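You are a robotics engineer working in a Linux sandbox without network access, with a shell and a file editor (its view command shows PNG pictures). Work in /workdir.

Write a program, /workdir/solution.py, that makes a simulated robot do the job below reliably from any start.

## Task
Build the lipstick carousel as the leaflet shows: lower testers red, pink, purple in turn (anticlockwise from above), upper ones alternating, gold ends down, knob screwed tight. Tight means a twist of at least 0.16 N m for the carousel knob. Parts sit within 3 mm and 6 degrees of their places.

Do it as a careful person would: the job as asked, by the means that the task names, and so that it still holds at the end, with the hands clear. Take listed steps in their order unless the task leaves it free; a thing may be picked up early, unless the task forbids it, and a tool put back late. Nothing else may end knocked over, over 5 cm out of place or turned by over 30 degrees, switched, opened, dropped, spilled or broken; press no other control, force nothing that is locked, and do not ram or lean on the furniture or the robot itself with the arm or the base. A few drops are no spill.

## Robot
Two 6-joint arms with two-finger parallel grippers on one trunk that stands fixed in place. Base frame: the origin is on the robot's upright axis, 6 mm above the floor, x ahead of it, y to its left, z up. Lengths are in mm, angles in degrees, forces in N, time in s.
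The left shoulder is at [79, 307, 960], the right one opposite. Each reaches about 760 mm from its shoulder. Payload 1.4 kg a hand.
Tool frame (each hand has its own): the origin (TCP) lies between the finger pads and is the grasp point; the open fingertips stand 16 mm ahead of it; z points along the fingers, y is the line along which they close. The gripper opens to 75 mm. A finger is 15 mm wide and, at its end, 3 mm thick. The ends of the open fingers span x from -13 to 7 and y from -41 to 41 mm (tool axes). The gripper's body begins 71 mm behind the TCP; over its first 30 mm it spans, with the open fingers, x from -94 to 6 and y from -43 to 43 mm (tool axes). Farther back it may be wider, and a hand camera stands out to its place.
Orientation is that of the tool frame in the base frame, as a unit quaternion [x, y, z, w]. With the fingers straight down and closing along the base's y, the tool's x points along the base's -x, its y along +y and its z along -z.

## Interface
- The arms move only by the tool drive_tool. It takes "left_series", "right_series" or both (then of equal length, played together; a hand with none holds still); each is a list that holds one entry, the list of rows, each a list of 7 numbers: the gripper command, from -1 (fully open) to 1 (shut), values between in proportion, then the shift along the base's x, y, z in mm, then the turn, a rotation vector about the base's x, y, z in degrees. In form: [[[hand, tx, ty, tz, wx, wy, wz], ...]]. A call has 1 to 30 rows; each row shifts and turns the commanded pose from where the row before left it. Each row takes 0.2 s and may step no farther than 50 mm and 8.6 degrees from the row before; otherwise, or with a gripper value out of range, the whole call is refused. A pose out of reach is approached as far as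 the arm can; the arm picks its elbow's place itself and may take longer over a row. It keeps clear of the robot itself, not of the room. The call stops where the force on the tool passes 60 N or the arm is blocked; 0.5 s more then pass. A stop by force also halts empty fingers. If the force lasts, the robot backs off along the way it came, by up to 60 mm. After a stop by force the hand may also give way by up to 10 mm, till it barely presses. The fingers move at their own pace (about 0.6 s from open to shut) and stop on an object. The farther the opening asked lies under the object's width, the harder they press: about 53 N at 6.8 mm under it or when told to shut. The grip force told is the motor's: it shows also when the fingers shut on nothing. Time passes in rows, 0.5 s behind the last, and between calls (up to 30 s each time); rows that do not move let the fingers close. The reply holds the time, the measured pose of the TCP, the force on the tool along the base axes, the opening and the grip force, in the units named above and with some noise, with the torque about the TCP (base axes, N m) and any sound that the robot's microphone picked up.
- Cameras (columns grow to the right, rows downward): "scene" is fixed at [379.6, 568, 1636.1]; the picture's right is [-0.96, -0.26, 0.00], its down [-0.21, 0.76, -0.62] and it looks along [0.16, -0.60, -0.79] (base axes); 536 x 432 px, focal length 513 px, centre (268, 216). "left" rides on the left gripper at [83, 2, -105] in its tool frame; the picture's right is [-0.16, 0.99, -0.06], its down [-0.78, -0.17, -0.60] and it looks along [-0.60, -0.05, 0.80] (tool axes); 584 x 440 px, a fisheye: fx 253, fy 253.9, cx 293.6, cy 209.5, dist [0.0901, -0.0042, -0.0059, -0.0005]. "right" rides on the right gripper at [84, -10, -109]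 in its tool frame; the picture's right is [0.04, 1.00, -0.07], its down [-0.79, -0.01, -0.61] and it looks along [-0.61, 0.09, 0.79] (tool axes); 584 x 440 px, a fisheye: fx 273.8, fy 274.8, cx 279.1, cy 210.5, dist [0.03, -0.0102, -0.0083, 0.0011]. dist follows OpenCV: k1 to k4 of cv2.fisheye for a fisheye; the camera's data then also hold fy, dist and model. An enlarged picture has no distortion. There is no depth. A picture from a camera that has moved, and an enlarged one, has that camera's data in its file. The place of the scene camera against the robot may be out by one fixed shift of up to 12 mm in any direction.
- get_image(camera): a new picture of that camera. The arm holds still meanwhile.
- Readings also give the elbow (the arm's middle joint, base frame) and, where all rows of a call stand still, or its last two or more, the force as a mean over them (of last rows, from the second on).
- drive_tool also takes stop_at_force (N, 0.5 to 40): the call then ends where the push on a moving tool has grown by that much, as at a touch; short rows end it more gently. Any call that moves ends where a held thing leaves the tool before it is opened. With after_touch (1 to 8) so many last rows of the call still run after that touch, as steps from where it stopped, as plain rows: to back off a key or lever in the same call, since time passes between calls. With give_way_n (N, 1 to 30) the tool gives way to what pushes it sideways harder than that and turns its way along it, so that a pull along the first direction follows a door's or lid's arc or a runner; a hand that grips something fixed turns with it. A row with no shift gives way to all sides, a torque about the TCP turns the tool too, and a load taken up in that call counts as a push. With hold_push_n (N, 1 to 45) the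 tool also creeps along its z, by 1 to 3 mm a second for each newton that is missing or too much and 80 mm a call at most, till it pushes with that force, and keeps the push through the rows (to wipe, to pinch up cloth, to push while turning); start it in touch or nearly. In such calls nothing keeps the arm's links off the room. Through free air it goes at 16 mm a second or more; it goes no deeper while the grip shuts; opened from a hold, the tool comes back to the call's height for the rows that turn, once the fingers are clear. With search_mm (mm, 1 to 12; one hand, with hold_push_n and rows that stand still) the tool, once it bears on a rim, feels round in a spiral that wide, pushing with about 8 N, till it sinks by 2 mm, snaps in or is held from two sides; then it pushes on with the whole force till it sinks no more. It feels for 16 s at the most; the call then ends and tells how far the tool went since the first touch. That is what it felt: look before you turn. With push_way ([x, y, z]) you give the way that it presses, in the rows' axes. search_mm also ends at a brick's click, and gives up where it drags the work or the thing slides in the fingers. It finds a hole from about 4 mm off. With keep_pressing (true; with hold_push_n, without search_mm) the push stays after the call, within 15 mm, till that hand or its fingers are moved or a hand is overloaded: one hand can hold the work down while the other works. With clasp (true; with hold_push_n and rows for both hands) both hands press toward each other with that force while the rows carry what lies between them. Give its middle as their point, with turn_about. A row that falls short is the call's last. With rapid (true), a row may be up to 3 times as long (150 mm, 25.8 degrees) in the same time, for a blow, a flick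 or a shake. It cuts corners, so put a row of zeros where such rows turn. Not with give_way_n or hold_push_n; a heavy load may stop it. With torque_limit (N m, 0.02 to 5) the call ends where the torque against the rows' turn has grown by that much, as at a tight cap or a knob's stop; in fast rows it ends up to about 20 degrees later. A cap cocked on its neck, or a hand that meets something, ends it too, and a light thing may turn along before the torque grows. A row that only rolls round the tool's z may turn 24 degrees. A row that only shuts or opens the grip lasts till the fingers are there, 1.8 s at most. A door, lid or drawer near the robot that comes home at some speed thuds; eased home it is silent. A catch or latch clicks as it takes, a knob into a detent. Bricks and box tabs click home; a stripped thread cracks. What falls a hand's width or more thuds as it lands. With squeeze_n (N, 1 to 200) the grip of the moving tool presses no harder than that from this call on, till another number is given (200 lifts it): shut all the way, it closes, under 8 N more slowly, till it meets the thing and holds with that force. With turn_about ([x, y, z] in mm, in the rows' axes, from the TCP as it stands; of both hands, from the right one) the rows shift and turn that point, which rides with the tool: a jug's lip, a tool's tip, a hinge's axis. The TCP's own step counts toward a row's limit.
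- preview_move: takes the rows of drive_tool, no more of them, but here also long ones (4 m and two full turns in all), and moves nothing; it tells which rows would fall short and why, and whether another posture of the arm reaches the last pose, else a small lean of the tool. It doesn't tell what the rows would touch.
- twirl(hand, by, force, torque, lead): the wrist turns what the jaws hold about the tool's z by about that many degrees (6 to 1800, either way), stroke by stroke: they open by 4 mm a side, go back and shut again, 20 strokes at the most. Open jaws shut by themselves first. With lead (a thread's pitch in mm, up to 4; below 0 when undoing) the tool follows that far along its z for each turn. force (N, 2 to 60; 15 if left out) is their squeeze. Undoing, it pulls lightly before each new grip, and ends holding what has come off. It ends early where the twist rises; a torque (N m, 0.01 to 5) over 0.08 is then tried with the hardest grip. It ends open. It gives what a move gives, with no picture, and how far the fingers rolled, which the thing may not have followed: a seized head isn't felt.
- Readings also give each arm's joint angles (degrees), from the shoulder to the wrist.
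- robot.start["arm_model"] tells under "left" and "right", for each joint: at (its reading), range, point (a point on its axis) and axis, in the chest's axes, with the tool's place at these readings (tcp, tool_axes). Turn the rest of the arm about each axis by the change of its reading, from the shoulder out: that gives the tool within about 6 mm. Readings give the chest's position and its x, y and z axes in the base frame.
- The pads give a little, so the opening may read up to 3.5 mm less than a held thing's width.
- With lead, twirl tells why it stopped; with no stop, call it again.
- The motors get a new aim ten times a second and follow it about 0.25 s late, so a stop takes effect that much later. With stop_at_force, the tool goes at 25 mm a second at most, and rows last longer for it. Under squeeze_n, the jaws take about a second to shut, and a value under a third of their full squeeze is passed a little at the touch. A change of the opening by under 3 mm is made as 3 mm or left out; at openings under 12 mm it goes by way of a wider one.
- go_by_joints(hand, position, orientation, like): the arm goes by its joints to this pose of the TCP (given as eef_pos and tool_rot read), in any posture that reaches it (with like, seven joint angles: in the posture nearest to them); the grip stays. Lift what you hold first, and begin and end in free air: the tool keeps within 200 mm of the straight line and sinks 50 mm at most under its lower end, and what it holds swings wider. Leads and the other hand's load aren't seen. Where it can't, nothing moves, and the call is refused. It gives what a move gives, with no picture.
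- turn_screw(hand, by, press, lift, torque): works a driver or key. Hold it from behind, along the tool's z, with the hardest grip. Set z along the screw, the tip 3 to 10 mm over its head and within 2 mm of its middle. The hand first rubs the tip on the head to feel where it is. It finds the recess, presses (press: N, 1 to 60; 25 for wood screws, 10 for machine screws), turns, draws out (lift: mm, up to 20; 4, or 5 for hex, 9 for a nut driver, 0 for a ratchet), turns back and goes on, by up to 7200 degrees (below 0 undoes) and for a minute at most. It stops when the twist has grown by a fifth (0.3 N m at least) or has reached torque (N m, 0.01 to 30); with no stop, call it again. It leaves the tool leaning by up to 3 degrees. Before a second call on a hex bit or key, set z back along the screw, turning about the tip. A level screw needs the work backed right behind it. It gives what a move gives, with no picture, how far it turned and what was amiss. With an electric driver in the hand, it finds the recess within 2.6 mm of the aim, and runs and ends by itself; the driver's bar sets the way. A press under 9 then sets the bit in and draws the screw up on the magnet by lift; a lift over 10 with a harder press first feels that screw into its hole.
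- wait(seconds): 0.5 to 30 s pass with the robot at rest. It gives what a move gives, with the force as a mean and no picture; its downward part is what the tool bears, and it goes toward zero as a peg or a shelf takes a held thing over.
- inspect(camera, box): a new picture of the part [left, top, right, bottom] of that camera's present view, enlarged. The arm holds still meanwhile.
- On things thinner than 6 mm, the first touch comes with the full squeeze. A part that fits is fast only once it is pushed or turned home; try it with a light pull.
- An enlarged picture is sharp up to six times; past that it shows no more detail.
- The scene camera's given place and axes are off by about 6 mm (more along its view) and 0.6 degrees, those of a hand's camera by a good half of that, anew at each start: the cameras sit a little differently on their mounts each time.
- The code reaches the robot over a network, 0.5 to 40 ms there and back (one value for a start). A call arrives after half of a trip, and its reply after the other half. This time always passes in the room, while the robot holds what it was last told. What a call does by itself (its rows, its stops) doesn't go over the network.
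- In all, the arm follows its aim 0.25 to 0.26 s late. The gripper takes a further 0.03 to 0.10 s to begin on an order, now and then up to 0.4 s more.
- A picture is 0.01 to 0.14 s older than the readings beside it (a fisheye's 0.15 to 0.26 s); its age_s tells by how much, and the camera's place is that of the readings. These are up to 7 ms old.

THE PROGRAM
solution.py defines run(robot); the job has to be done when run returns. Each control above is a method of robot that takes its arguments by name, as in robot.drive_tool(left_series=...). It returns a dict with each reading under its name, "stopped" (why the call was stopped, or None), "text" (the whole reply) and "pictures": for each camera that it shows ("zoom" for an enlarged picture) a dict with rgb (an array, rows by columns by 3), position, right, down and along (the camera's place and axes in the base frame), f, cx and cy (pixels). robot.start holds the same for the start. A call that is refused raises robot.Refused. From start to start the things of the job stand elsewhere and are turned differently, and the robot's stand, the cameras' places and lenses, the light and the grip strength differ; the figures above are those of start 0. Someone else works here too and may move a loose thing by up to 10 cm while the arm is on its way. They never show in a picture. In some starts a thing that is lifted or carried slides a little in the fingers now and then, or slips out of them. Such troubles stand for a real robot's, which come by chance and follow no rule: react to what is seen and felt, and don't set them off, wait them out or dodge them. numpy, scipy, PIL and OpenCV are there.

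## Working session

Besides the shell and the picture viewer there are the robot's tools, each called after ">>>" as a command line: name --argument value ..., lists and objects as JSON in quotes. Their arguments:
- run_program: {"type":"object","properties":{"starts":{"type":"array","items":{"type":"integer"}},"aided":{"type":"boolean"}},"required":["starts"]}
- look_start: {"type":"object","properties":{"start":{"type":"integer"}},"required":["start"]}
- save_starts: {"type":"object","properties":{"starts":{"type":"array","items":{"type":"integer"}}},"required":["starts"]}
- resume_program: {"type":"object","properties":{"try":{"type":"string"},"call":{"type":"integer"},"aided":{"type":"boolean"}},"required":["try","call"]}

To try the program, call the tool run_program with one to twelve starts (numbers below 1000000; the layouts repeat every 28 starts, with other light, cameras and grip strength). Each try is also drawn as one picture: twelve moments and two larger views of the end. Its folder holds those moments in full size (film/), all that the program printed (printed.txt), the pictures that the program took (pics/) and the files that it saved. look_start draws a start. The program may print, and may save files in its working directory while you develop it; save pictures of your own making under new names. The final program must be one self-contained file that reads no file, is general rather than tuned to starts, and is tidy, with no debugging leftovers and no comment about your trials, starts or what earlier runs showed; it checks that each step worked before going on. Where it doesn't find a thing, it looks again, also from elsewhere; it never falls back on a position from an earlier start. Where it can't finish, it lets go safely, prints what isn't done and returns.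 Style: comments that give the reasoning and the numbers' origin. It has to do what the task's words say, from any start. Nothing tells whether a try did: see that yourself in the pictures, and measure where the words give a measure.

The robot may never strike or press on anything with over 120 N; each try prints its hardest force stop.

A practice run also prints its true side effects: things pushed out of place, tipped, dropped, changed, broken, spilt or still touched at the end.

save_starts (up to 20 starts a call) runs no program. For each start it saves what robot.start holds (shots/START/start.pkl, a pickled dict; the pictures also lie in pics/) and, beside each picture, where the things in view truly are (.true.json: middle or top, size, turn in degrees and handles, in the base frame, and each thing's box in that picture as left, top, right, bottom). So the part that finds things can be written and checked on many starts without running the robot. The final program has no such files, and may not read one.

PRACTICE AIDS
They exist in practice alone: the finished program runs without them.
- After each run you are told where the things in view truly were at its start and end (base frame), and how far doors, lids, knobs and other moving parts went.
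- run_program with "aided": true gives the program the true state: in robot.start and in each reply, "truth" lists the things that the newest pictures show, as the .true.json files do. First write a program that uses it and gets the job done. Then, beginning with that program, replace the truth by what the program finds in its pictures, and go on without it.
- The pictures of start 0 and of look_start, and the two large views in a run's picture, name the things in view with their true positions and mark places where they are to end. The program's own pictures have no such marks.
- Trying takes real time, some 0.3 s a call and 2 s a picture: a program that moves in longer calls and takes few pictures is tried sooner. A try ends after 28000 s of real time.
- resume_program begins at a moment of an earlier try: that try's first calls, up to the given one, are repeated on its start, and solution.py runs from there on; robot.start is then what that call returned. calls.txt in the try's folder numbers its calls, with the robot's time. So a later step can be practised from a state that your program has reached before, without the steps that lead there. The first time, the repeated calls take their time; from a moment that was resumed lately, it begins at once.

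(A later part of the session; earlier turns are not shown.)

View /workdir/dev/a.png

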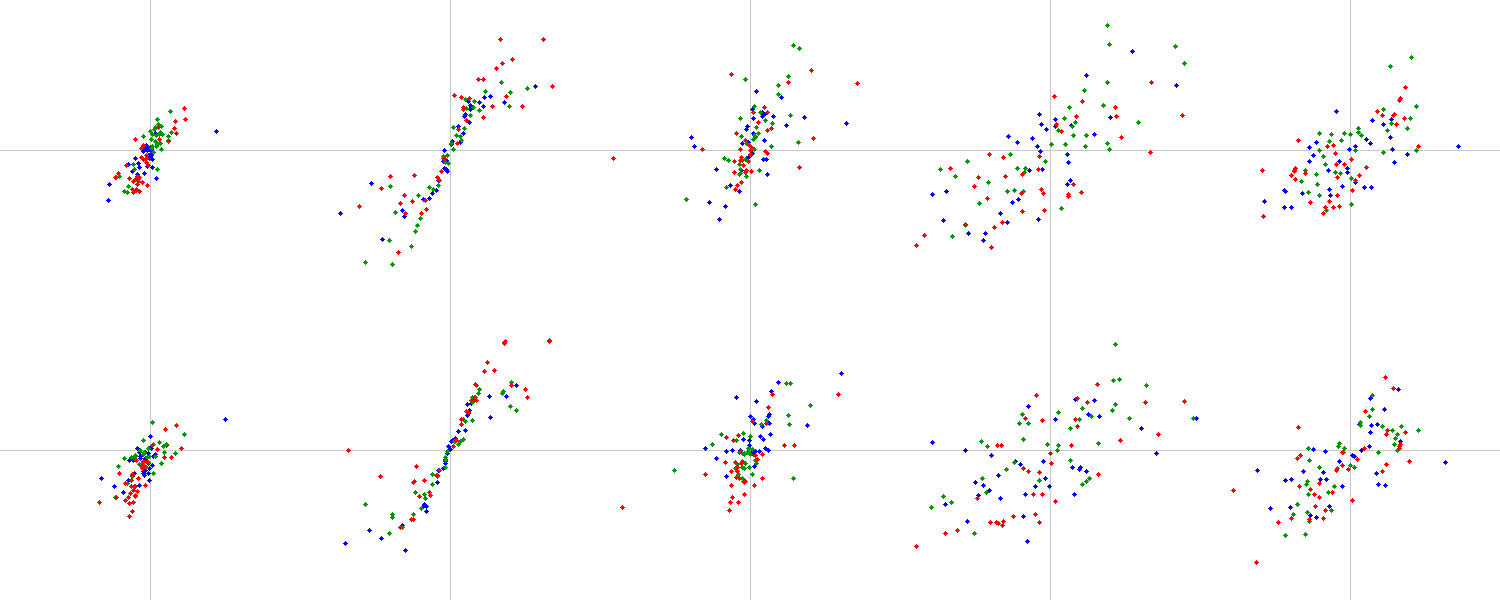

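```bash
cd /workdir && ls && wc -l src/* dev/*.py dev/*.sh && cat src/00_head.py src/10_kin.py
```

```text
dev
pics
runs
shots
solution.py
src
src_old1
start0
   131 src/00_head.py
   128 src/10_kin.py
   287 src/20_shapes.py
   347 src/30_vision.py
   177 src/40_arm.py
    86 src/50_calib.py
   169 src/60_bench.py
   114 src/70_plan.py
   310 src/80_build.py
  1798 dev/_all.py
    95 dev/dims.py
    15 dev/e1.py
    17 dev/e2.py
    10 dev/e3.py
     9 dev/e4.py
    11 dev/ed.py
    26 dev/exp_base.py
    50 dev/fitk.py
    49 dev/hooks.py
    35 dev/kin.py
    56 dev/lib.py
     9 dev/lm.py
    20 dev/m1.py
    10 dev/mont.py
    18 dev/moves.py
    25 dev/rec.py
    69 dev/sfm.py
    15 dev/t1.py
    10 dev/t10.py
    13 dev/t11.py
    11 dev/t12.py
     8 dev/t13.py
    19 dev/t14.py
     5 dev/t15.py
    26 dev/t16.py
    24 dev/t17.py
     5 dev/t18.py
    11 dev/t19.py
    22 dev/t2.py
    10 dev/t20.py
    11 dev/t21.py
     9 dev/t22.py
    26 dev/t3.py
    17 dev/t4.py
     8 dev/t5.py
    14 dev/t6.py
    18 dev/t7.py
    25 dev/t8.py
     7 dev/t9.py
     5 dev/build.sh
     3 dev/lg.sh
    15 dev/resume.sh
  4408 total
"""Builds the lipstick carousel with two soft arms, guided by the hand cameras.

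The leaflet's order: thrust ring, large plate, six testers, spacer tube, thrust
ring, small plate, four testers, sign drum, knob.

The arms' readings are several degrees off, far more than the fits allow.  So
the program first calibrates both arms on the carousel's foot, then finds every
part by matching its outline, and steers each grip and each fit by what the
cameras show: one hand works while the other looks on from the side.

Units are mm, degrees (radians where said), N and s; places are in the base frame.
"""
import copy
import itertools

import cv2
import numpy as np
from scipy import ndimage
from scipy.sparse.csgraph import shortest_path
from scipy.spatial import ConvexHull
from scipy.spatial.distance import cdist
from scipy.spatial.transform import Rotation

UP = np.array([0.0, 0.0, 1.0])


class Trouble(Exception):
    """A step did not work out; the caller may try it anew."""


# --------------------------------------------------------------------------
# Geometry
# --------------------------------------------------------------------------

def norm(v):
    return np.linalg.norm(v, axis=-1)


def unit(v):
    v = np.asarray(v, float)
    return v / np.maximum(norm(v), 1e-9)[..., None]


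def turn(degrees):
    """Matrix of a rotation vector."""
    return cv2.Rodrigues(np.radians(np.asarray(degrees, float)))[0]


def turn_of(matrix):
    """Rotation vector of a matrix."""
    return Rotation.from_matrix(matrix).as_rotvec(degrees=True)


def turn_onto(a, b):
    """The shortest rotation vector that takes direction a to direction b."""
    axis = np.cross(a, b)
    return unit(axis) * np.degrees(np.arctan2(norm(axis), np.dot(a, b)))


def level(heading):
    """The level unit vector of a heading."""
    return np.array([np.cos(np.radians(heading)), np.sin(np.radians(heading)), 0.0])


def bearing(v):
    return np.degrees(np.arctan2(v[1], v[0]))


def wrap(angle, period=360.0):
    return (angle + period / 2) % period - period / 2


def box(xs, ys, zs):
    return np.array(list(itertools.product(xs, ys, zs)), float)


def attitude(heading, tilt, roll=0.0):
    """Tool axes with the fingers tilted from straight down toward a heading.

    Without roll the jaws close along a level line and the camera hangs under the hand.
    """
    return turn([0, 0, heading]) @ turn([0, -tilt, 0]) @ np.diag([-1.0, 1.0, -1.0]) @ turn([0, 0, roll])


def heading_of(axes):
    return wrap(bearing(axes[:, 1]) - 90.0)


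def tilt_of(axes):
    return np.degrees(np.arctan2(-axes[2, 0], -axes[2, 2]))


class Pose:
    """A place p and axes R."""

    def __init__(self, p, R=None):
        self.p = np.array(p, float)
        self.R = np.eye(3) if R is None else np.array(R, float)

    def __matmul__(self, other):
        return Pose(self.p + self.R @ other.p, self.R @ other.R)

    def inverse(self):
        return Pose(-self.R.T @ self.p, self.R.T)

    def out(self, points):
        """Own coordinates to outer ones."""
        return np.asarray(points, float) @ self.R.T + self.p

    def into(self, points):
        """Outer coordinates to own ones."""
        return (np.asarray(points, float) - self.p) @ self.R

    def shifted(self, by):
        return Pose(self.p + by, self.R)

    def turned(self, by, about):
        Q = turn(by)
        return Pose(about + Q @ (self.p - about), Q @ self.R)

    def plus(self, step):
        """Shifted by step[:3] and turned by step[3:] about its own origin."""
        return Pose(self.p + step[:3], turn(step[3:]) @ self.R)

    def minus(self, other):
        return np.r_[self.p - other.p, turn_of(self.R @ other.R.T)]

    def toward(self, other, share):
        return self.plus(share * other.minus(self))


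# --------------------------------------------------------------------------
# An arm's kinematics, and how far its readings are from the truth
# --------------------------------------------------------------------------

JOINTS = [0, 1, 3, 4, 5, 6]      # the third of the seven listed joints is a dummy

# The unknowns of one arm, with their usual values and spreads: six joint offsets
# (the brief's 2 to 6 degrees, mostly in the wrist), sag in degrees per N m of the
# two big joints and of two wrist joints, half the play of the first joint, the
# camera's shift and turn about the fingertips (the shift is small once the
# fingers were seen; the turn is the brief's), and the rest of the arm's trim.
ERROR_MEAN = np.r_[np.zeros(6), 0.06, 0.025, 0.3, 0.95, 0.11, np.zeros(12)]
ERROR_SPREAD = np.r_[0.2, 0.7, 0.8, 3.0, 2.0, 3.0, 0.025, 0.02, 0.15, 0.3, 0.03,
                     [0.2] * 3, [0.35] * 3, [1.2] * 3, [0.25] * 3]
PLAY, MOUNT, TRIM = 10, slice(11, 17), slice(17, 23)


class Reading:
    """What one arm reads at one moment, and to which side its first joint's play lies."""

    def __init__(self, joints, play, opening):
        self.joints, self.play, self.opening = joints, play, opening


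class Kinematics:
    def __init__(self, start, side):
        model, chest = start["arm_model"][side], np.array(start["chest position"])
        self.zero = np.array(model["at"])[JOINTS]
        self.limits = np.array(model["range"], float)[JOINTS]
        self.points = np.array(model["point"])[JOINTS] + chest
        self.axes = unit(np.array(model["axis"])[JOINTS])
        self.tool = Pose(np.array(model["tcp"]) + chest, turn(turn_of(np.array(model["tool_axes"]).T)))
        self.shoulder = np.r_[self.points[0, :2], self.points[1, 2]]
        upper, fore = self.points[2] - self.points[1], self.points[3] - self.points[2]
        self.straight = self.zero[2] - norm(turn_onto(upper, fore))
        # The readings are trimmed so that, with the fingers down, the TCP's place is right on
        # average (hence the brief's few millimetres at several degrees).  The trim is the rigid
        # step that best undoes the joints' errors there, and nearly linear in them.
        self.middle = np.array([400, self.shoulder[1], 840])
        places = self.middle + box((-120, 0, 70), (-150, 0, 150), (-60, 60))
        postures = [self.solve(Pose(place, attitude(0, 0)), self.zero)[0] for place in places]
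        moved = np.vstack([self.jacobian(joints)[1][:3] @ self.slip_slopes(joints) for joints in postures])
        rigid = np.vstack([self.carried(place)[:3] for place in places])
        self.trim = -np.linalg.lstsq(rigid, moved, rcond=None)[0]
        self.errors = ERROR_MEAN.copy()

    def forward(self, joints):
        """The tool's pose, and a point and the axis of each joint."""
        R, t = np.eye(3), np.zeros(3)
        points, axes = np.empty((6, 3)), np.empty((6, 3))
        for i, (point, axis) in enumerate(zip(self.points, self.axes)):
            points[i], axes[i] = R @ point + t, R @ axis
            R = R @ turn(axis * (joints[i] - self.zero[i]))
            t = points[i] - R @ point
        return Pose(t, R) @ self.tool, points, axes

    def jacobian(self, joints):
        """The tool's pose, and its step per degree of each joint."""
        tool, points, axes = self.forward(joints)
        return tool, np.vstack([np.radians(np.cross(axes, tool.p - points)).T, axes.T])

    def carried(self, place):
        """The step at a place per step of the work space's middle."""
        slopes = np.eye(6)
        slopes[:3, 3:] = np.radians(np.cross(np.eye(3), place - self.middle)).T
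        return slopes

    def slip_slopes(self, joints):
        """Each joint's slip per unit of the six offsets and the four sags."""
        tool, points, axes = self.forward(joints)
        # Rough link masses (kg) are enough: the fitted sag takes up their scale.
        masses = np.array([1.0, 1.0, 0.4, 0.4, 0.7])
        centres = np.array([(points[1] + points[2]) / 2, (points[2] + points[3]) / 2,
                            points[4], points[5], tool.out([-40, 0, -95])])
        slopes = np.eye(6, PLAY)
        for j in range(1, 5):
            lever = masses[j - 1:] @ (centres[j - 1:] - points[j])
            slopes[j, 5 + j] = 9.81e-3 * (axes[j, 1] * lever[0] - axes[j, 0] * lever[1])
        return slopes

    def slips(self, joints, errors):
        """True minus read joint angles, apart from the play."""
        tool, jacobian = self.jacobian(joints)
        trim = np.linalg.solve(jacobian, self.carried(tool.p) @ (self.trim @ errors[:PLAY] + errors[TRIM]))
        # Pictures from a stretched arm show that the trim bends the elbow by +9 or -12 degrees at most.
        return self.slip_slopes(joints) @ errors[:PLAY] + trim / max(1.0, trim[2] / 9, -trim[2] / 12)

    def true_joints(self, reading, errors):
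        return reading.joints + self.slips(reading.joints, errors) - np.eye(6)[0] * errors[PLAY] * reading.play

    def truth(self, reading, errors=None):
        """Where the tool really is."""
        return self.forward(self.true_joints(reading, self.errors if errors is None else errors))[0]

    def solve(self, goal, joints, limits=None):
        """Damped Newton steps to the joint angles for a pose; also tells how far it falls short."""
        limits = self.limits if limits is None else limits
        weights = np.r_[1, 1, 1, 5, 5, 5]        # a degree counts like 5 mm
        for _ in range(30):
            joints = np.clip(joints, *limits.T)
            tool, jacobian = self.jacobian(joints)
            miss, J = goal.minus(tool) * weights, jacobian * weights[:, None]
            for _ in range(2):      # a joint that presses on its limit is left out
                step = np.linalg.solve(J.T @ J + 0.01 * np.eye(6), J.T @ miss)
                J[:, joints == np.where(step < 0, *limits.T)] = 0
            if norm(miss) < 0.03 or np.abs(step).max() < 0.002:
                break
            joints = joints + step * min(1.0, 20.0 / np.abs(step).max())
        return joints, norm(miss)

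    def may_reach(self, pose):
        """A quick test: the arm model's links are 610 mm long up to where the last two axes meet."""
        return norm(pose.out([-44, 0, -166]) - self.shoulder) < 610

    def inverse(self, goal, joints):
        """The joint readings at which the tool truly has a pose, and how far it falls short."""
        for _ in range(8):
            slips = self.slips(joints, self.errors)
            limits = self.limits + [2, -2] + slips[:, None]
            # The robot keeps its elbow 8 degrees short of straight; 2 more are spared, as at every limit.
            limits[2, 0] = self.straight + max(10 + slips[2], 7)
            true, short = self.solve(goal, joints + slips, limits)
            before, joints = joints, true - slips
            if np.abs(joints - before).max() < 0.1:
                break
        return joints, short
```

```bash
cd /workdir && cat src/20_shapes.py
```

```text
# --------------------------------------------------------------------------
# Shapes of the parts and of the hand
# --------------------------------------------------------------------------
# Every part is turned about an upright axis.  A profile lists its corners from
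# the underside outward and up: radius, height, whether the corner shows as a
# line inside the outline, and the paint of the face that follows.  The sizes
# were measured on enlarged pictures and hold for a foot of 136 mm; the kit's
# common scale is measured at each start.

FOOT = [(0, 0, 0, None), (68, 0, 0, "maroon"), (68, 7, 0, None), (67.2, 8.8, 0, None), (66, 9.6, 0, "maroon"),
        (17, 18, 0, None), (4.9, 18, 0, None), (4.9, 204.2, 0, None), (3.6, 206, 0, None), (3.6, 216.4, 0, None), (3, 217.6, 0, None),
        (0, 217.6, 0, None)]
RING = [(5.2, 2, 0, None), (7.4, 0, 1, "steel"), (16.3, 0, 0, None), (16.9, 0.6, 0, "steel"), (16.9, 3.5, 1, "black"),
        (16.9, 5.5, 1, "steel"), (16.9, 8.4, 0, None), (16.3, 9, 0, "steel"), (7.4, 9, 1, None), (5.2, 7, 1, None),
        (5.2, 2, 0, None)]
SPACER = [(5.2, 2, 0, None), (7.4, 0, 0, "maroon"), (10.9, 0, 0, "maroon"), (10.9, 50, 0, "maroon"),
          (7.4, 50, 0, None), (5.2, 48, 0, None)]
DRUM = [(5.2, 2, 0, None), (7.4, 0, 0, "maroon"), (22, 0, 0, "maroon"), (22, 46, 0, "maroon"), (5.2, 46, 1, None),
        (5.2, 36, 0, None)]
KNOB = [(4, 8, 0, None), (4, 1.5, 0, None), (5.5, 0, 1, "gold"), (15, 0, 0, "gold"), (15, 13, 0, None),
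        (14.3, 15, 0, None), (12.5, 16.3, 0, "gold"), (0, 17, 0, None)]
TESTER = [(0, 0, 0, "gold"), (8.3, 0, 0, None), (9.15, 0.8, 0, "gold"), (9.3, 24.5, 1, "cap"), (9.4, 66.5, 0, None),
          (8.6, 68.6, 0, None), (6.5, 69.8, 0, "cap"), (0, 70, 0, None)]
CUP = [(13.2, 4, 0, "cream"), (13.2, 20, 1, None), (10.8, 20, 0, None), (9.9, 18.4, 1, None), (9.9, 4, 0, None)]
# One of the rack's cups, with its share of the rack's floor.
SOCKET = [(34, 0, 0, None), (34, 4, 0, None), (13.2, 4, 0, None), (13.2, 19, 0, None), (10, 19, 0, None)]


def plate_profile(radius):
    return [(5.2, 2, 0, None), (7.4, 0, 1, "cream"), (radius, 0, 1, "gold"), (radius, 3.7, 1, "cream"),
            (14, 4, 0, "cream"), (14, 36, 1, "cream"), (5.2, 36, 1, None), (5.2, 26, 0, None)]


class Shape:
    """Turned pieces, each (x, y, profile), and the cylinders (x, y, radius, low, high) that they fill."""

    def __init__(self, pieces, solids, cups=()):
        self.pieces = [(np.array([x, y, 0.0]), np.array([c[:3] for c in profile], float), [c[3] for c in profile])
                       for x, y, profile in pieces]
        self.solids = np.array(solids, float)
        self.cups = np.array(cups, float)
        self.radius, self.height = self.solids[0, 2], self.solids[:, 4].max()
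        self.skin, self.skin_normals, self.skin_paints = self._skin()

    def _skin(self):
        """Points all over the faces, about 5 mm apart (9 on the wide discs)."""
        points, normals, paints = [], [], []
        for centre, corners, faces in self.pieces:
            for (r0, z0, _), (r1, z1, _), paint in zip(corners, corners[1:], faces):
                length = np.hypot(r1 - r0, z1 - z0)
                step = 9.0 if abs(r1 - r0) > 30 else 5.0
                rows = int(np.ceil(length / step))
                for share in (np.arange(rows) + 0.5) / rows:
                    r, z = r0 + share * (r1 - r0), z0 + share * (z1 - z0)
                    out = circle(max(5, int(2 * np.pi * r / step)))
                    points.append(centre + r * out + z * UP)
                    normals.append((out * (z1 - z0) - UP * (r1 - r0)) / length)
                    paints += [paint or ""] * len(out)
        return np.vstack(points), np.vstack(normals), np.array(paints)

    def outline(self, eye, pixel):
        """Points on the lines seen from eye, about 5 pixels (of that size) apart, their tangents and normals."""
        found = []
        for number, (centre, corners, _) in enumerate(self.pieces):
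            e = eye - centre
            run = np.diff(corners[:, :2], axis=0)
            lengths = norm(run)
            normals = np.c_[run[:, 1], -run[:, 0]] / lengths[:, None]
            for k, (r, z, marked) in enumerate(corners[:-1]):
                nr, nz = normals[k]
                # The two lines along which a flank turns away from the eye.
                if abs(nr) > 0.9 and lengths[k] > 1.5:
                    cosine = (r - nz * (e[2] - z) / nr) / max(np.hypot(e[0], e[1]), 1e-6)
                    count = int(np.clip(lengths[k] / (5 * pixel), 1, 40))
                    along = corners[k, :2] + np.outer((np.arange(count) + 0.5) / count, run[k])
                    for sign in (-1, 1) if nr > 0 and abs(cosine) < 1 else ():
                        out = level(bearing(e) + sign * np.degrees(np.arccos(cosine)))
                        found.append(np.c_[centre + np.outer(along[:, 0], out) + np.outer(along[:, 1], UP),
                                           np.tile(np.r_[UP, out, min(number, 1) * 100 + k + 0.5], (count, 1))])
                if k == 0:
                    continue
                # A corner shows where one of its faces is turned away, or as a marked line
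                # where both faces are seen at least 2 pixels wide.
                out = circle(int(np.clip(2 * np.pi * r / (5 * pixel), 12, 120 if r > 30 else 60)))
                points = r * out + z * UP
                sight = unit(e - points)
                facing = np.c_[np.sum(sight * out, axis=1), sight[:, 2]] @ normals[k - 1:k + 1].T
                convex = run[k - 1, 0] * run[k, 1] - run[k - 1, 1] * run[k, 0] > 0
                shows = (facing[:, 0] * facing[:, 1] < 0) & convex
                if marked:
                    shows |= (facing * lengths[k - 1:k + 1]).min(axis=1) > min(2 * pixel, 0.8)
                mean = unit(normals[k - 1] + normals[k])
                found.append(np.c_[centre + points, np.cross(UP, out), mean[0] * out + mean[1] * UP,
                                   np.full(len(out), min(number, 1) * 100 + k)][shows])
        found = np.vstack(found)
        return found[:, :3], found[:, 3:6], found[:, 6:9], found[:, 9]


def circle(count):
    angles = (np.arange(count) + 0.5) * 2 * np.pi / count
    return np.c_[np.cos(angles), np.sin(angles), np.zeros(count)]


def plain_shape(profile):
    radius, height = np.max([c[:2] for c in profile], axis=0)
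    return Shape([(0, 0, profile)], [(0, 0, radius, 0, height)])


def plate_shape(radius, count, pitch_radius):
    cups = [pitch_radius * level(360.0 * i / count) + CUP[0][1] * UP for i in range(count)]
    return Shape([(0, 0, plate_profile(radius))] + [(x, y, CUP) for x, y, _ in cups],
                 [(0, 0, radius, 0, 4), (0, 0, 14, 4, 36)] + [(x, y, 13.2, 4, 20) for x, y, _ in cups], cups)


SHAPES = {"foot": Shape([(0, 0, FOOT)], [(0, 0, 68, 0, 10), (0, 0, 30, 10, 16), (0, 0, 5, 10, 204), (0, 0, 3.7, 204, 218)]),
          "ring": plain_shape(RING), "spacer": plain_shape(SPACER), "drum": plain_shape(DRUM),
          "knob": plain_shape(KNOB), "tester": plain_shape(TESTER),
          "socket": Shape([(0, 0, SOCKET)], [(0, 0, 34, 0, 4), (0, 0, 13.2, 4, 19)]),
          "large plate": plate_shape(69, 6, 52), "small plate": plate_shape(59, 4, 42)}


class Part:
    """A thing of the kit.  Its pose is that of the middle of its underside."""

    def __init__(self, kind, pose, scale, colour=None):
        self.kind, self.pose, self.scale, self.colour = kind, pose, scale, colour
        self.shape = SHAPES[kind]
        self.sunk = -1.0        # up to this height a cup of the rack hides it

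    def __str__(self):
        return f"{self.colour} {self.kind}" if self.colour else self.kind

    def at(self, pose):
        twin = copy.copy(self)
        twin.pose = pose
        return twin

    @property
    def axis(self):
        return self.pose.R[:, 2]

    @property
    def radius(self):
        return self.scale * self.shape.radius

    @property
    def height(self):
        return self.scale * self.shape.height

    @property
    def middle(self):
        return self.pose.p + self.axis * self.height / 2

    @property
    def top(self):
        return self.pose.p + self.axis * self.height

    @property
    def badge(self):
        """A point amid the part's own paint: on a disc, in a tester's cap, else in the middle."""
        return self.pose.p + self.axis * (6 if self.shape.radius > 50 else self.height * (0.8 if self.colour else 0.5))

    @property
    def reach(self):
        """The radius of a ball about the middle that holds it all."""
        return np.hypot(self.radius, self.height / 2)

    @property
    def lean(self):
        return norm(turn_onto(UP, self.axis)) if self.axis[2] > -0.9999 else 180.0

    def cloud(self):
        return self.pose.out(self.scale * self.shape.skin)

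    def distance(self, points):
        """Of each point from the part's cylinders; below zero inside."""
        local, solids = self.pose.into(points)[:, None], self.scale * self.shape.solids
        aside = norm(local[..., :2] - solids[:, :2]) - solids[:, 2]
        return np.maximum(aside, np.maximum(solids[:, 3] - local[..., 2], local[..., 2] - solids[:, 4])).min(axis=1)

    def hides(self, points, eye, grow):
        """Which points the part's cylinders, grown by that much, hide from eye."""
        a = self.pose.into(points)
        d = self.pose.into(eye) - a
        d[np.abs(d[:, 2]) < 1e-6, 2] = 1e-6
        hidden = np.zeros(len(a), bool)
        dd = d[:, 0] ** 2 + d[:, 1] ** 2 + 1e-9
        for x, y, r, low, high in self.scale * self.shape.solids:
            ox, oy = a[:, 0] - x, a[:, 1] - y
            nearest = -(ox * d[:, 0] + oy * d[:, 1]) / dd
            half = np.sqrt(np.maximum(nearest ** 2 - (ox ** 2 + oy ** 2 - (r + grow) ** 2) / dd, 0))
            t0, t1 = (low - grow - a[:, 2]) / d[:, 2], (high + grow - a[:, 2]) / d[:, 2]
            enter, leave = np.maximum(nearest - half, np.minimum(t0, t1)), np.minimum(nearest + half, np.maximum(t0, t1))
            # A ray that starts inside a cylinder, as from a rounded corner, has to cross 5 mm of it.
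            hidden |= (enter < 1) & (leave > np.where(enter > 0, enter, 5.0 / norm(d)))
        return hidden


class Block:
    """A convex piece of the hand."""

    def __init__(self, corners):
        hull = ConvexHull(corners)
        self.corners = hull.points[hull.vertices]
        planes = np.unique(np.round(hull.equations, 4), axis=0)
        self.normals, self.offsets = planes[:, :3], planes[:, 3]

    def distance(self, points):
        return (points @ self.normals.T + self.offsets).max(axis=1)

    def hides(self, points, eye, grow):
        here = points @ self.normals.T + self.offsets - grow
        there = eye @ self.normals.T + self.offsets - grow
        with np.errstate(divide="ignore", invalid="ignore"):
            cut = here / (here - there)
        enter = np.where(there < here, cut, 0.0).max(axis=1).clip(0, None)
        return enter < np.where(there > here, cut, 1.0).min(axis=1).clip(None, 1)


FULL_OPENING = 75.0
# A finger's cross sections, measured on side and front views of the hand: tool z,
# its span in tool x, and its thickness outward from the pad.
FINGER = [(16, -5, 6.3, 3), (-9, -26.5, 6.3, 7), (-40, -57, 6.3, 17.5), (-52, -94, 6.3, 20), (-66, -94, 6.3, 20)]


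class OpenFingers:
    """The outline of the wide open fingers in their own camera; it tells how that camera sits."""

    # Each line's ends: tool x, distance outward from the pad, tool z.
    LINES = [((6.3, 15.0, -33), (6.3, 8.3, -13)), ((6.3, 6.5, -6), (6.3, 3.5, 13)),
             ((5.8, 2.3, 15.6), (5.8, 0.8, 15.6)), ((4, 0, 16), (-4, 0, 16)), ((-7, 0, 13.5), (-22, 0, -4))]
    solids, radius, height = np.zeros((0, 5)), 50.0, 0.0

    def __init__(self):
        ends = np.array([[(x, sign * (FULL_OPENING / 2 + out), z) for x, out, z in line]
                         for line in self.LINES for sign in (-1, 1)])
        shares = np.linspace(0, 1, 8)[:, None, None]
        self.points = (ends[:, 0] + shares * (ends[:, 1] - ends[:, 0])).reshape(-1, 3)
        self.tangents = np.tile(unit(ends[:, 1] - ends[:, 0]), (len(shares), 1))
        self.skin = box([6.3], (-40, 40), range(-30, 11, 5))
        self.skin_normals = np.tile([1.0, 0, 0], (len(self.skin), 1))
        self.skin_paints = np.full(len(self.skin), "black")

    def outline(self, eye, pixel):
        return self.points, self.tangents, 0 * self.points, np.arange(len(self.points))


SHAPES["fingers"] = OpenFingers()


class HandShape:
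    """The hand in its tool frame, as convex blocks; each finger's blocks ride on its pad."""

    def __init__(self, mount):
        self.fingers = [(sign, Block(np.vstack([box((back, front), (0, sign * thick), [z])
                                                for z, back, front, thick in pair])))
                        for sign in (-1, 1) for pair in zip(FINGER, FINGER[1:])]
        axis, behind = np.array([-44.6, 0, 0]), mount.out([0, 0, -10.5])
        rod = box([0], (-5, 5), (-5, 5))
        self.camera = Block(mount.out(box((-10, 10), (-10, 10), (-21, 0))))
        self.body = [Block(box((-94, 6.3), (-43, 43), (-58, -82))),
                     Block(box((-90, -70), (-20, 20), (-82, -106))),
                     Block(np.vstack([axis + 31 * circle(8) + z * UP for z in (-82, -190)])),
                     Block(np.vstack([behind + rod, axis + behind[2] * UP + rod])), self.camera]

    def blocks(self, opening):
        """Each block with the shift that it has at this opening."""
        return ([(block, np.array([0, sign * opening / 2, 0])) for sign, block in self.fingers]
                + [(block, np.zeros(3)) for block in self.body])


class HandAt:
    """The hand at a pose, as something that hides things."""

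    def __init__(self, shape, pose, opening):
        self.blocks, self.pose = shape.blocks(opening), pose
        self.middle, self.reach = pose.out([-10, 0, -90]), 125.0

    def hides(self, points, eye, grow):
        points, eye = self.pose.into(points), self.pose.into(eye)
        hidden = np.zeros(len(points), bool)
        for block, shift in self.blocks:
            if block.distance((eye - shift)[None])[0] > 12:      # not the camera's own housing
                hidden |= block.hides(points - shift, eye - shift, grow)
        return hidden
```

```bash
cd /workdir && cat src/30_vision.py
```

```text
# --------------------------------------------------------------------------
# Seeing: pictures, outline matching and the adjustment of poses
# --------------------------------------------------------------------------

# Hue, its tolerance, and the ranges of saturation and of brightness (the counter has 1)
# of each paint, as read off pictures balanced on the grey counter.
PAINTS = {"maroon": (338, 18, (0.35, 1.1), (0.1, 1.1)), "cream": (45, 30, (0.07, 0.4), (0.45, 2.5)),
          "gold": (40, 11, (0.5, 1.1), (0.2, 2.5)), "red": (351, 9, (0.65, 1.1), (0.5, 2.5)),
          "pink": (320, 14, (0.3, 0.68), (0.7, 2.5)), "purple": (264, 22, (0.4, 1.1), (0.3, 2.5)),
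          "orange": (19, 9, (0.55, 1.1), (0.7, 2.5)), "brown": (8, 18, (0.3, 0.8), (0.12, 0.7)),
          "steel": (0, 400, (-0.1, 0.16), (0.15, 3.0)), "black": (0, 400, (-0.1, 0.45), (-0.1, 0.55))}
CAP_COLOURS = ("red", "pink", "purple", "orange", "brown")

# What is left of a camera's pose error after calibration; the play of the first joint is most of it.
VIEW_SPREAD = np.array([0.8, 0.8, 0.5, 0.08, 0.08, 0.1])
# Scores of a find: clutter stays under the second, and most true parts pass the first.
SURE, LIKELY = 0.6, 0.42


class View:
    """An enlarged (pinhole) picture and the pose of its camera."""

    def __init__(self, picture, pose, gains, hands=()):
        self.rgb, self.f = picture["rgb"], picture["f"]
        self.centre = np.array([picture["cx"], picture["cy"]]) - 0.5     # pixel middles count from 0
        self.size = np.array(self.rgb.shape[1::-1])
        self.expected = self.pose = pose
        self.gains, self.hands, self.spread = gains, list(hands), VIEW_SPREAD
        self.arm = self.reading = None
        smooth = cv2.GaussianBlur(self.rgb.astype(np.float32), (0, 0), 0.8)
        self.dx = cv2.Sobel(smooth, -1, 1, 0, scale=0.125)
        self.dy = cv2.Sobel(smooth, -1, 0, 1, scale=0.125)
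        # Slopes count against the root of the brightness: that evens out the grain, and lets
        # dark parts stand out from the dark fingers.
        self.boost = 0.5 / np.sqrt(cv2.GaussianBlur(smooth, (0, 0), 2.0) + 4)
        dx, dy = self.dx * self.boost, self.dy * self.boost
        xx, yy, xy = (cv2.GaussianBlur(cv2.transform(a * b, np.ones((1, 3))), (0, 0), 1.0)
                      for a, b in ((dx, dx), (dy, dy), (dx, dy)))
        self.grain = float(np.sqrt(np.percentile((xx + yy)[::4, ::4], 30)))
        # The direction of the edge at each pixel, as a doubled angle: clutter averages to zero in it.
        self.field = np.dstack([xx - yy, 2 * xy]) / (xx + yy + 0.05 ** 2 + (1.5 * self.grain) ** 2)[..., None]
        self._hsv, self._paints = None, {}

    def project(self, points):
        local = self.pose.into(points)
        return self.centre + self.f * local[..., :2] / np.maximum(local[..., 2:], 1e-3)

    def rays(self, pixels):
        flat = (np.asarray(pixels, float) - self.centre) / self.f
        return unit(np.concatenate([flat, np.ones_like(flat[..., :1])], axis=-1)) @ self.pose.R.T

    def on_level(self, pixels, z):
        rays = self.rays(pixels)
        return self.pose.p + rays * ((z - self.pose.p[2]) / np.minimum(rays[..., 2:], -1e-3))

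    def covers(self, pixels, border=4):
        return np.all((pixels > border) & (pixels < self.size - 1 - border), axis=-1)

    def pick(self, image, pixels):
        index = np.clip(np.rint(pixels), 0, self.size - 1).astype(np.int32)
        return image[index[..., 1], index[..., 0]]

    def hsv(self):
        """Hue, saturation and brightness, all relative to the picture's grey things."""
        if self._hsv is None:
            rgb = cv2.GaussianBlur(self.rgb.astype(np.float32), (0, 0), 0.9) * self.gains.astype(np.float32)
            self._hsv = cv2.cvtColor(rgb + 1, cv2.COLOR_RGB2HSV)
            sample = self._hsv[::6, ::6].reshape(-1, 3)
            grey = sample[(sample[:, 1] < 0.2) & (sample[:, 2] > 60), 2]
            self._hsv[..., 2] /= np.median(grey) if len(grey) > 100 else 140.0
        return self._hsv

    def paint(self, name):
        """How well each pixel suits a paint, from 0 to 1."""
        if name not in self._paints:
            if name == "cap":
                suits = np.max([self.paint(colour) for colour in CAP_COLOURS], axis=0)
            else:
                hue, width, (s0, s1), (v0, v1) = PAINTS[name]
                h, s, v = cv2.split(self.hsv())
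                suits = (np.clip(2 - np.abs(wrap(h - hue)) / width, 0, 1)
                         * np.clip(1 + np.minimum(s - s0, s1 - s) / 0.06, 0, 1)
                         * np.clip(1 + np.minimum(v - v0, v1 - v) / 0.15, 0, 1))
                if name == "steel":     # it has the counter's grey, but mirrors light and shade
                    near, far = (cv2.GaussianBlur(np.abs(cv2.Laplacian(v, -1)), (0, 0), 2.5), 0.02)
                    suits = cv2.GaussianBlur(suits, (0, 0), 2) * np.clip(near / far - 0.7, 0, 1)
            self._paints[name] = suits
        return self._paints[name]

    def sees(self, points, others, part=None):
        """Which points lie in the picture and are hidden neither by a hand nor by a part."""
        seen = self.covers(self.project(points))
        if part is not None:
            seen &= ~part.hides(points, self.pose.p, -0.3)
        sights = unit(points - self.pose.p)
        for thing in [*self.hands, *others]:
            way = thing.middle - self.pose.p
            near = seen & (way @ way - (sights @ way) ** 2 < (thing.reach + 1) ** 2)
            if thing is not part and near.any():
                seen[near] = ~thing.hides(points[near], self.pose.p, 0.6)
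        return seen


class Sighting:
    """The outline points of a part that a view should show, and where it does show them."""

    def __init__(self, view, part, others=()):
        self.view, self.part = view, part
        self.others = [other for other in others if other is not part]
        self.trace()

    def trace(self):
        view, part = self.view, self.part
        self.pixel = max(view.pose.into(part.middle)[2], 60.0) / view.f
        points, tangents, normals, ids = part.shape.outline(part.pose.into(view.pose.p) / part.scale, self.pixel)
        seen = view.sees(part.pose.out(part.scale * points + 0.3 * normals), self.others, part)
        seen &= (points[:, 2] > part.sunk) | (part.sunk < 0)
        self.points, self.tangents, self.ids = points[seen], tangents[seen], ids[seen]
        self.found, self.strength = np.zeros((len(self.points), 2)), np.zeros(len(self.points))

    def places(self):
        return self.part.pose.out(self.part.scale * self.points)

    def lines(self):
        """The points in the picture, and the outline's direction there."""
        places = self.places()
        pixels = self.view.project(places)
        return pixels, unit(self.view.project(places + 0.1 * self.tangents @ self.part.pose.R.T) - pixels)

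    def match(self, reach):
        """Finds the strongest edge near each point, across the outline, to a fraction of a pixel."""
        if len(self.points) == 0:
            self.across = np.zeros((0, 2))
            return
        reach *= max(1.0, self.tolerance / 0.7)
        pixels, along = self.lines()
        self.across = along[:, ::-1] * [1, -1]
        steps = np.arange(-reach - 0.5, reach + 0.6, 0.5)
        slope = 0.0
        for shift in (-1.5, 0.0, 1.5):
            at = ((pixels + shift * along)[:, None] + steps[:, None] * self.across[:, None]).astype(np.float32)
            slope = slope + sum(cv2.remap(image, at, None, cv2.INTER_LINEAR) * self.across[:, None, k:k + 1]
                                for k, image in enumerate((self.view.dx, self.view.dy))) / 3
        slope = norm(slope * self.view.pick(self.view.boost, pixels)[:, None])
        before, middle, after = slope[:, :-2], slope[:, 1:-1], slope[:, 2:]
        floor = 0.03 + 1.2 * self.view.grain
        worth = np.where((middle >= before) & (middle > after) & (middle > floor), middle / (middle + 3 * floor), 0)
        best = np.argmax(worth * np.exp(-0.5 * (steps[1:-1] / (0.7 * reach)) ** 2), axis=1)
        row = np.arange(len(best))
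        a, b, c = before[row, best], middle[row, best], after[row, best]
        offset = steps[best + 1] + 0.25 * np.clip((a - c) / np.minimum(a - 2 * b + c, -1e-9), -1, 1)
        self.found, self.strength = pixels + offset[:, None] * self.across, worth[row, best]

    def misses(self):
        return np.sum((self.view.project(self.places()) - self.found) * self.across, axis=1)

    @property
    def tolerance(self):
        """In pixels: the picture's own blur, and 0.1 mm for the facets and the error of the profiles."""
        return np.hypot(0.4, 0.1 / self.pixel)

    def share(self):
        """The share of the outline that lies on an edge of the picture."""
        if len(self.points) < 8:
            return 0.0
        return float(np.mean((self.strength > 0) & (np.abs(self.misses()) < 1.8 * self.tolerance)))

    def equations(self, slack):
        """Weighted misses, and their slopes for the part's pose, the camera's pose and the scale."""
        view, places = self.view, self.places()
        local = view.pose.into(places)
        slope = np.c_[self.across, -np.sum(self.across * local[:, :2], axis=1) / local[:, 2]]
        slope = (slope * view.f / local[:, 2:]) @ view.pose.R.T
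        misses = self.misses()
        # Neighbouring points err alike, so a whole outline counts as 40 points at the most.
        weights = np.sqrt(self.strength * min(1.0, 40 / max(len(misses), 1))
                          / (1 + (misses / (slack * self.tolerance)) ** 2) ** 2) / self.tolerance
        slope = slope * weights[:, None]
        arm = places - self.part.pose.p
        return (misses * weights, np.c_[slope, np.radians(np.cross(arm, slope))],
                -np.c_[slope, np.radians(np.cross(places - view.pose.p, slope))],
                np.sum(slope * arm, axis=1) / self.part.scale)

    def painted(self):
        """For each paint, some points of the part that the view should show in it."""
        part, shape = self.part, self.part.shape
        points = part.cloud()
        facing = np.sum((shape.skin_normals @ part.pose.R.T) * unit(self.view.pose.p - points), axis=1) > 0.25
        facing &= (shape.skin[:, 2] > part.sunk) | (part.sunk < 0)
        groups = {}
        for paint in sorted(set(shape.skin_paints) - {""}):
            chosen = thinned(points[facing & (shape.skin_paints == paint)], 40)
            chosen = thinned(chosen[self.view.sees(chosen, self.others, part)], 16)
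            if len(chosen) > 2:
                groups[(part.colour or paint) if paint == "cap" else paint] = chosen
        return groups

    def scorer(self, most=90):
        """A function that rates steps (rows of shift and turn) away from the part's pose, by edges and by paint."""
        view, origin = self.view, self.part.pose.p
        chosen = thinned(np.arange(len(self.points)), most)
        along = self.lines()[1][chosen]
        wanted = np.c_[along[:, 1] ** 2 - along[:, 0] ** 2, -2 * along[:, 0] * along[:, 1]].astype(np.float32)
        groups = self.painted()
        points = np.vstack([self.places()[chosen], *groups.values()]) - origin

        def rate(steps):
            if len(chosen) < 8:
                return np.zeros(len(steps)), np.zeros(len(steps))
            moved = points
            if np.any(steps[:, 3:]):
                moved = points @ Rotation.from_rotvec(-steps[:, 3:], degrees=True).as_matrix()
            pixels = view.project(moved + (origin + steps[:, :3])[:, None])
            inside = view.covers(pixels, 0)
            first = len(chosen)
            edges = (np.sum(view.pick(view.field, pixels[:, :first]) * wanted, axis=2) * inside[:, :first]).mean(axis=1)
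            paints = np.full(len(steps), 0.0 if groups else 0.7)
            for paint, group in groups.items():
                span = slice(first, first + len(group))
                paints += (view.pick(view.paint(paint), pixels[:, span]) * inside[:, span]).mean(axis=1) / len(groups)
                first += len(group)
            return edges, paints
        return rate


def thinned(items, most):
    return items[np.linspace(0, len(items) - 1, most).astype(int)] if len(items) > most else items


class Belief:
    """Where a part is thought to be: a pose, and the steps (columns) of one standard deviation from it."""

    def __init__(self, pose, aside, up, lean=0.0, spin=0.0, pivot=None):
        self.pose = pose
        self.steps = np.diag([aside, aside, up, 0, 0, 0]).astype(float)
        self.steps[3:, 3:] = pose.R * np.maximum([lean, lean, spin], 1e-3)
        if pivot is not None:       # a held part swings about the pads, not about its underside
            self.steps[:3, 3:] = np.radians(np.cross(self.steps[3:, 3:].T, pose.p - pivot)).T
        self.inverse = np.linalg.inv(self.steps)

    def widened(self, shifts):
        wide = copy.copy(self)
        wide.steps = np.linalg.cholesky(self.steps @ self.steps.T + np.diag(np.r_[shifts, 0, 0, 0] ** 2))
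        wide.inverse = np.linalg.inv(wide.steps)
        return wide


def adjust(sightings, beliefs, slack=1.5, fixed=()):
    """Least squares for the poses of the parts and cameras; gives the parts' joint covariance."""
    views = list({id(s.view): s.view for s in sightings}.values())
    things = [*beliefs, *views]
    spans = {id(thing): slice(6 * i, 6 * i + 6) for i, thing in enumerate(things)}
    for _ in range(2):
        H, g = np.zeros((6 * len(things),) * 2), np.zeros(6 * len(things))
        for thing in things:
            if thing in beliefs:
                root, off = beliefs[thing].inverse, thing.pose.minus(beliefs[thing].pose)
            else:
                root, off = np.diag((1e3 if thing in fixed else 1) / thing.spread), thing.pose.minus(thing.expected)
            span = spans[id(thing)]
            H[span, span] += root.T @ root
            g[span] += root.T @ root @ off
        for sighting in sightings:
            misses, by_part, by_view, _ = sighting.equations(slack)
            J = np.zeros((len(misses), len(g)))
            J[:, spans[id(sighting.part)]], J[:, spans[id(sighting.view)]] = by_part, by_view
            H += J.T @ J
            g += J.T @ misses
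        step = -np.linalg.solve(H, g)
        for thing in things:
            thing.pose = thing.pose.plus(step[spans[id(thing)]])
    return np.linalg.inv(H)[:6 * len(beliefs), :6 * len(beliefs)]


class Find:
    """A part, sought in one or more views within about 2.5 standard deviations of a belief.

    Random poses are rated and the best ones refined; the outline is then drawn onto the edges.
    self.part is a twin of the part at the pose found; edges, paints and fit rate it from 0 to 1.
    """

    def __init__(self, views, part, belief, others=()):
        self.original, self.part = part, part.at(belief.pose)
        others = [other for other in others if other is not part]
        for view in views:
            view.pose = view.expected
        self.sightings = [s for s in (Sighting(view, self.part, others) for view in views) if len(s.points) >= 10]
        self.edges = self.paints = self.fit = 0.0
        if not self.sightings:
            return
        # The first camera's own doubt is taken as more doubt about the part, so that this view stays put.
        belief = belief.widened(views[0].spread[:3])
        self.part.pose = self.best_pose(belief)
        for reach, slack in ((4, 4.0), (3, 2.5), (2, 1.5)):
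            for sighting in self.sightings:
                sighting.trace()
                sighting.match(reach)
            adjust(self.sightings, {self.part: belief}, slack, fixed=views[:1])
        self.edges, self.paints = self.scorer(200)(np.zeros((1, 6)))[:, 0]
        self.fit = self.mean([sighting.share() for sighting in self.sightings])
        for view in views:
            view.pose = view.expected

    def mean(self, ratings):
        return np.average(ratings, axis=0, weights=[len(sighting.points) + 0.01 for sighting in self.sightings])

    def scorer(self, most):
        scorers = [sighting.scorer(most) for sighting in self.sightings]
        return lambda steps: self.mean([rate(steps) for rate in scorers])

    def best_pose(self, belief):
        rate, dice = self.scorer(40 + 60 // len(self.sightings)), np.random.default_rng(0)
        draws = np.vstack([np.zeros(6), dice.normal(size=(1200, 6)) * dice.uniform(0.3, 1.3, (1200, 1))])
        for width, keep in ((0.35, 24), (0.18, 12), (0.08, 6), (0.03, 3), (0.0, 1)):
            edges, paints = rate(draws @ belief.steps.T)
            best = draws[np.argsort(0.006 * np.sum(draws ** 2, axis=1) - edges - 0.4 * paints)[:keep]]
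            draws = np.vstack([best, np.repeat(best, 25, axis=0) + width * dice.normal(size=(25 * keep, 6))])
        return belief.pose.plus(belief.steps @ best[0])

    @property
    def score(self):
        return (max(self.edges, 0) ** 2 * self.fit * (0.1 + 0.9 * self.paints)) ** 0.25


def measure(views, beliefs, others):
    """Finds parts in each view, then fits all at once, so that their poses agree as seen from the first camera.

    Gives, for each part found, a twin at its pose with the best score it had.
    """
    finds = [Find([view], part, belief, others) for view in views for part, belief in beliefs.items()]
    note('   finds', [(str(f.original), len(f.sightings) and len(f.sightings[0].points), f.edges, f.fit, f.paints, f.score) for f in finds])  #D
    twins, sightings = {}, []
    for find in sorted(finds, key=lambda find: -find.score):
        if find.score > LIKELY:
            find.part.score = find.score
            find.sightings[0].part = twins.setdefault(find.original, find.part)
            sightings += find.sightings
    for slack in (200, 20, 4, 2.5, 1.5) if twins else ():
        for sighting in sightings if slack < 3 else ():
            sighting.trace()
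            sighting.match(slack + 0.5)
        adjust(sightings, {twin: beliefs[part] for part, twin in twins.items()}, slack, fixed=views[:1])
    show(' '.join(map(str, beliefs)), views, sightings + [s for f in finds if f.score <= LIKELY for s in f.sightings])  #D
    note('   meas', [(str(p), t.pose.minus(beliefs[p].pose)) for p, t in twins.items()], [s.share() for s in sightings], views[-1].pose.minus(views[-1].expected))  #D
    return twins
```

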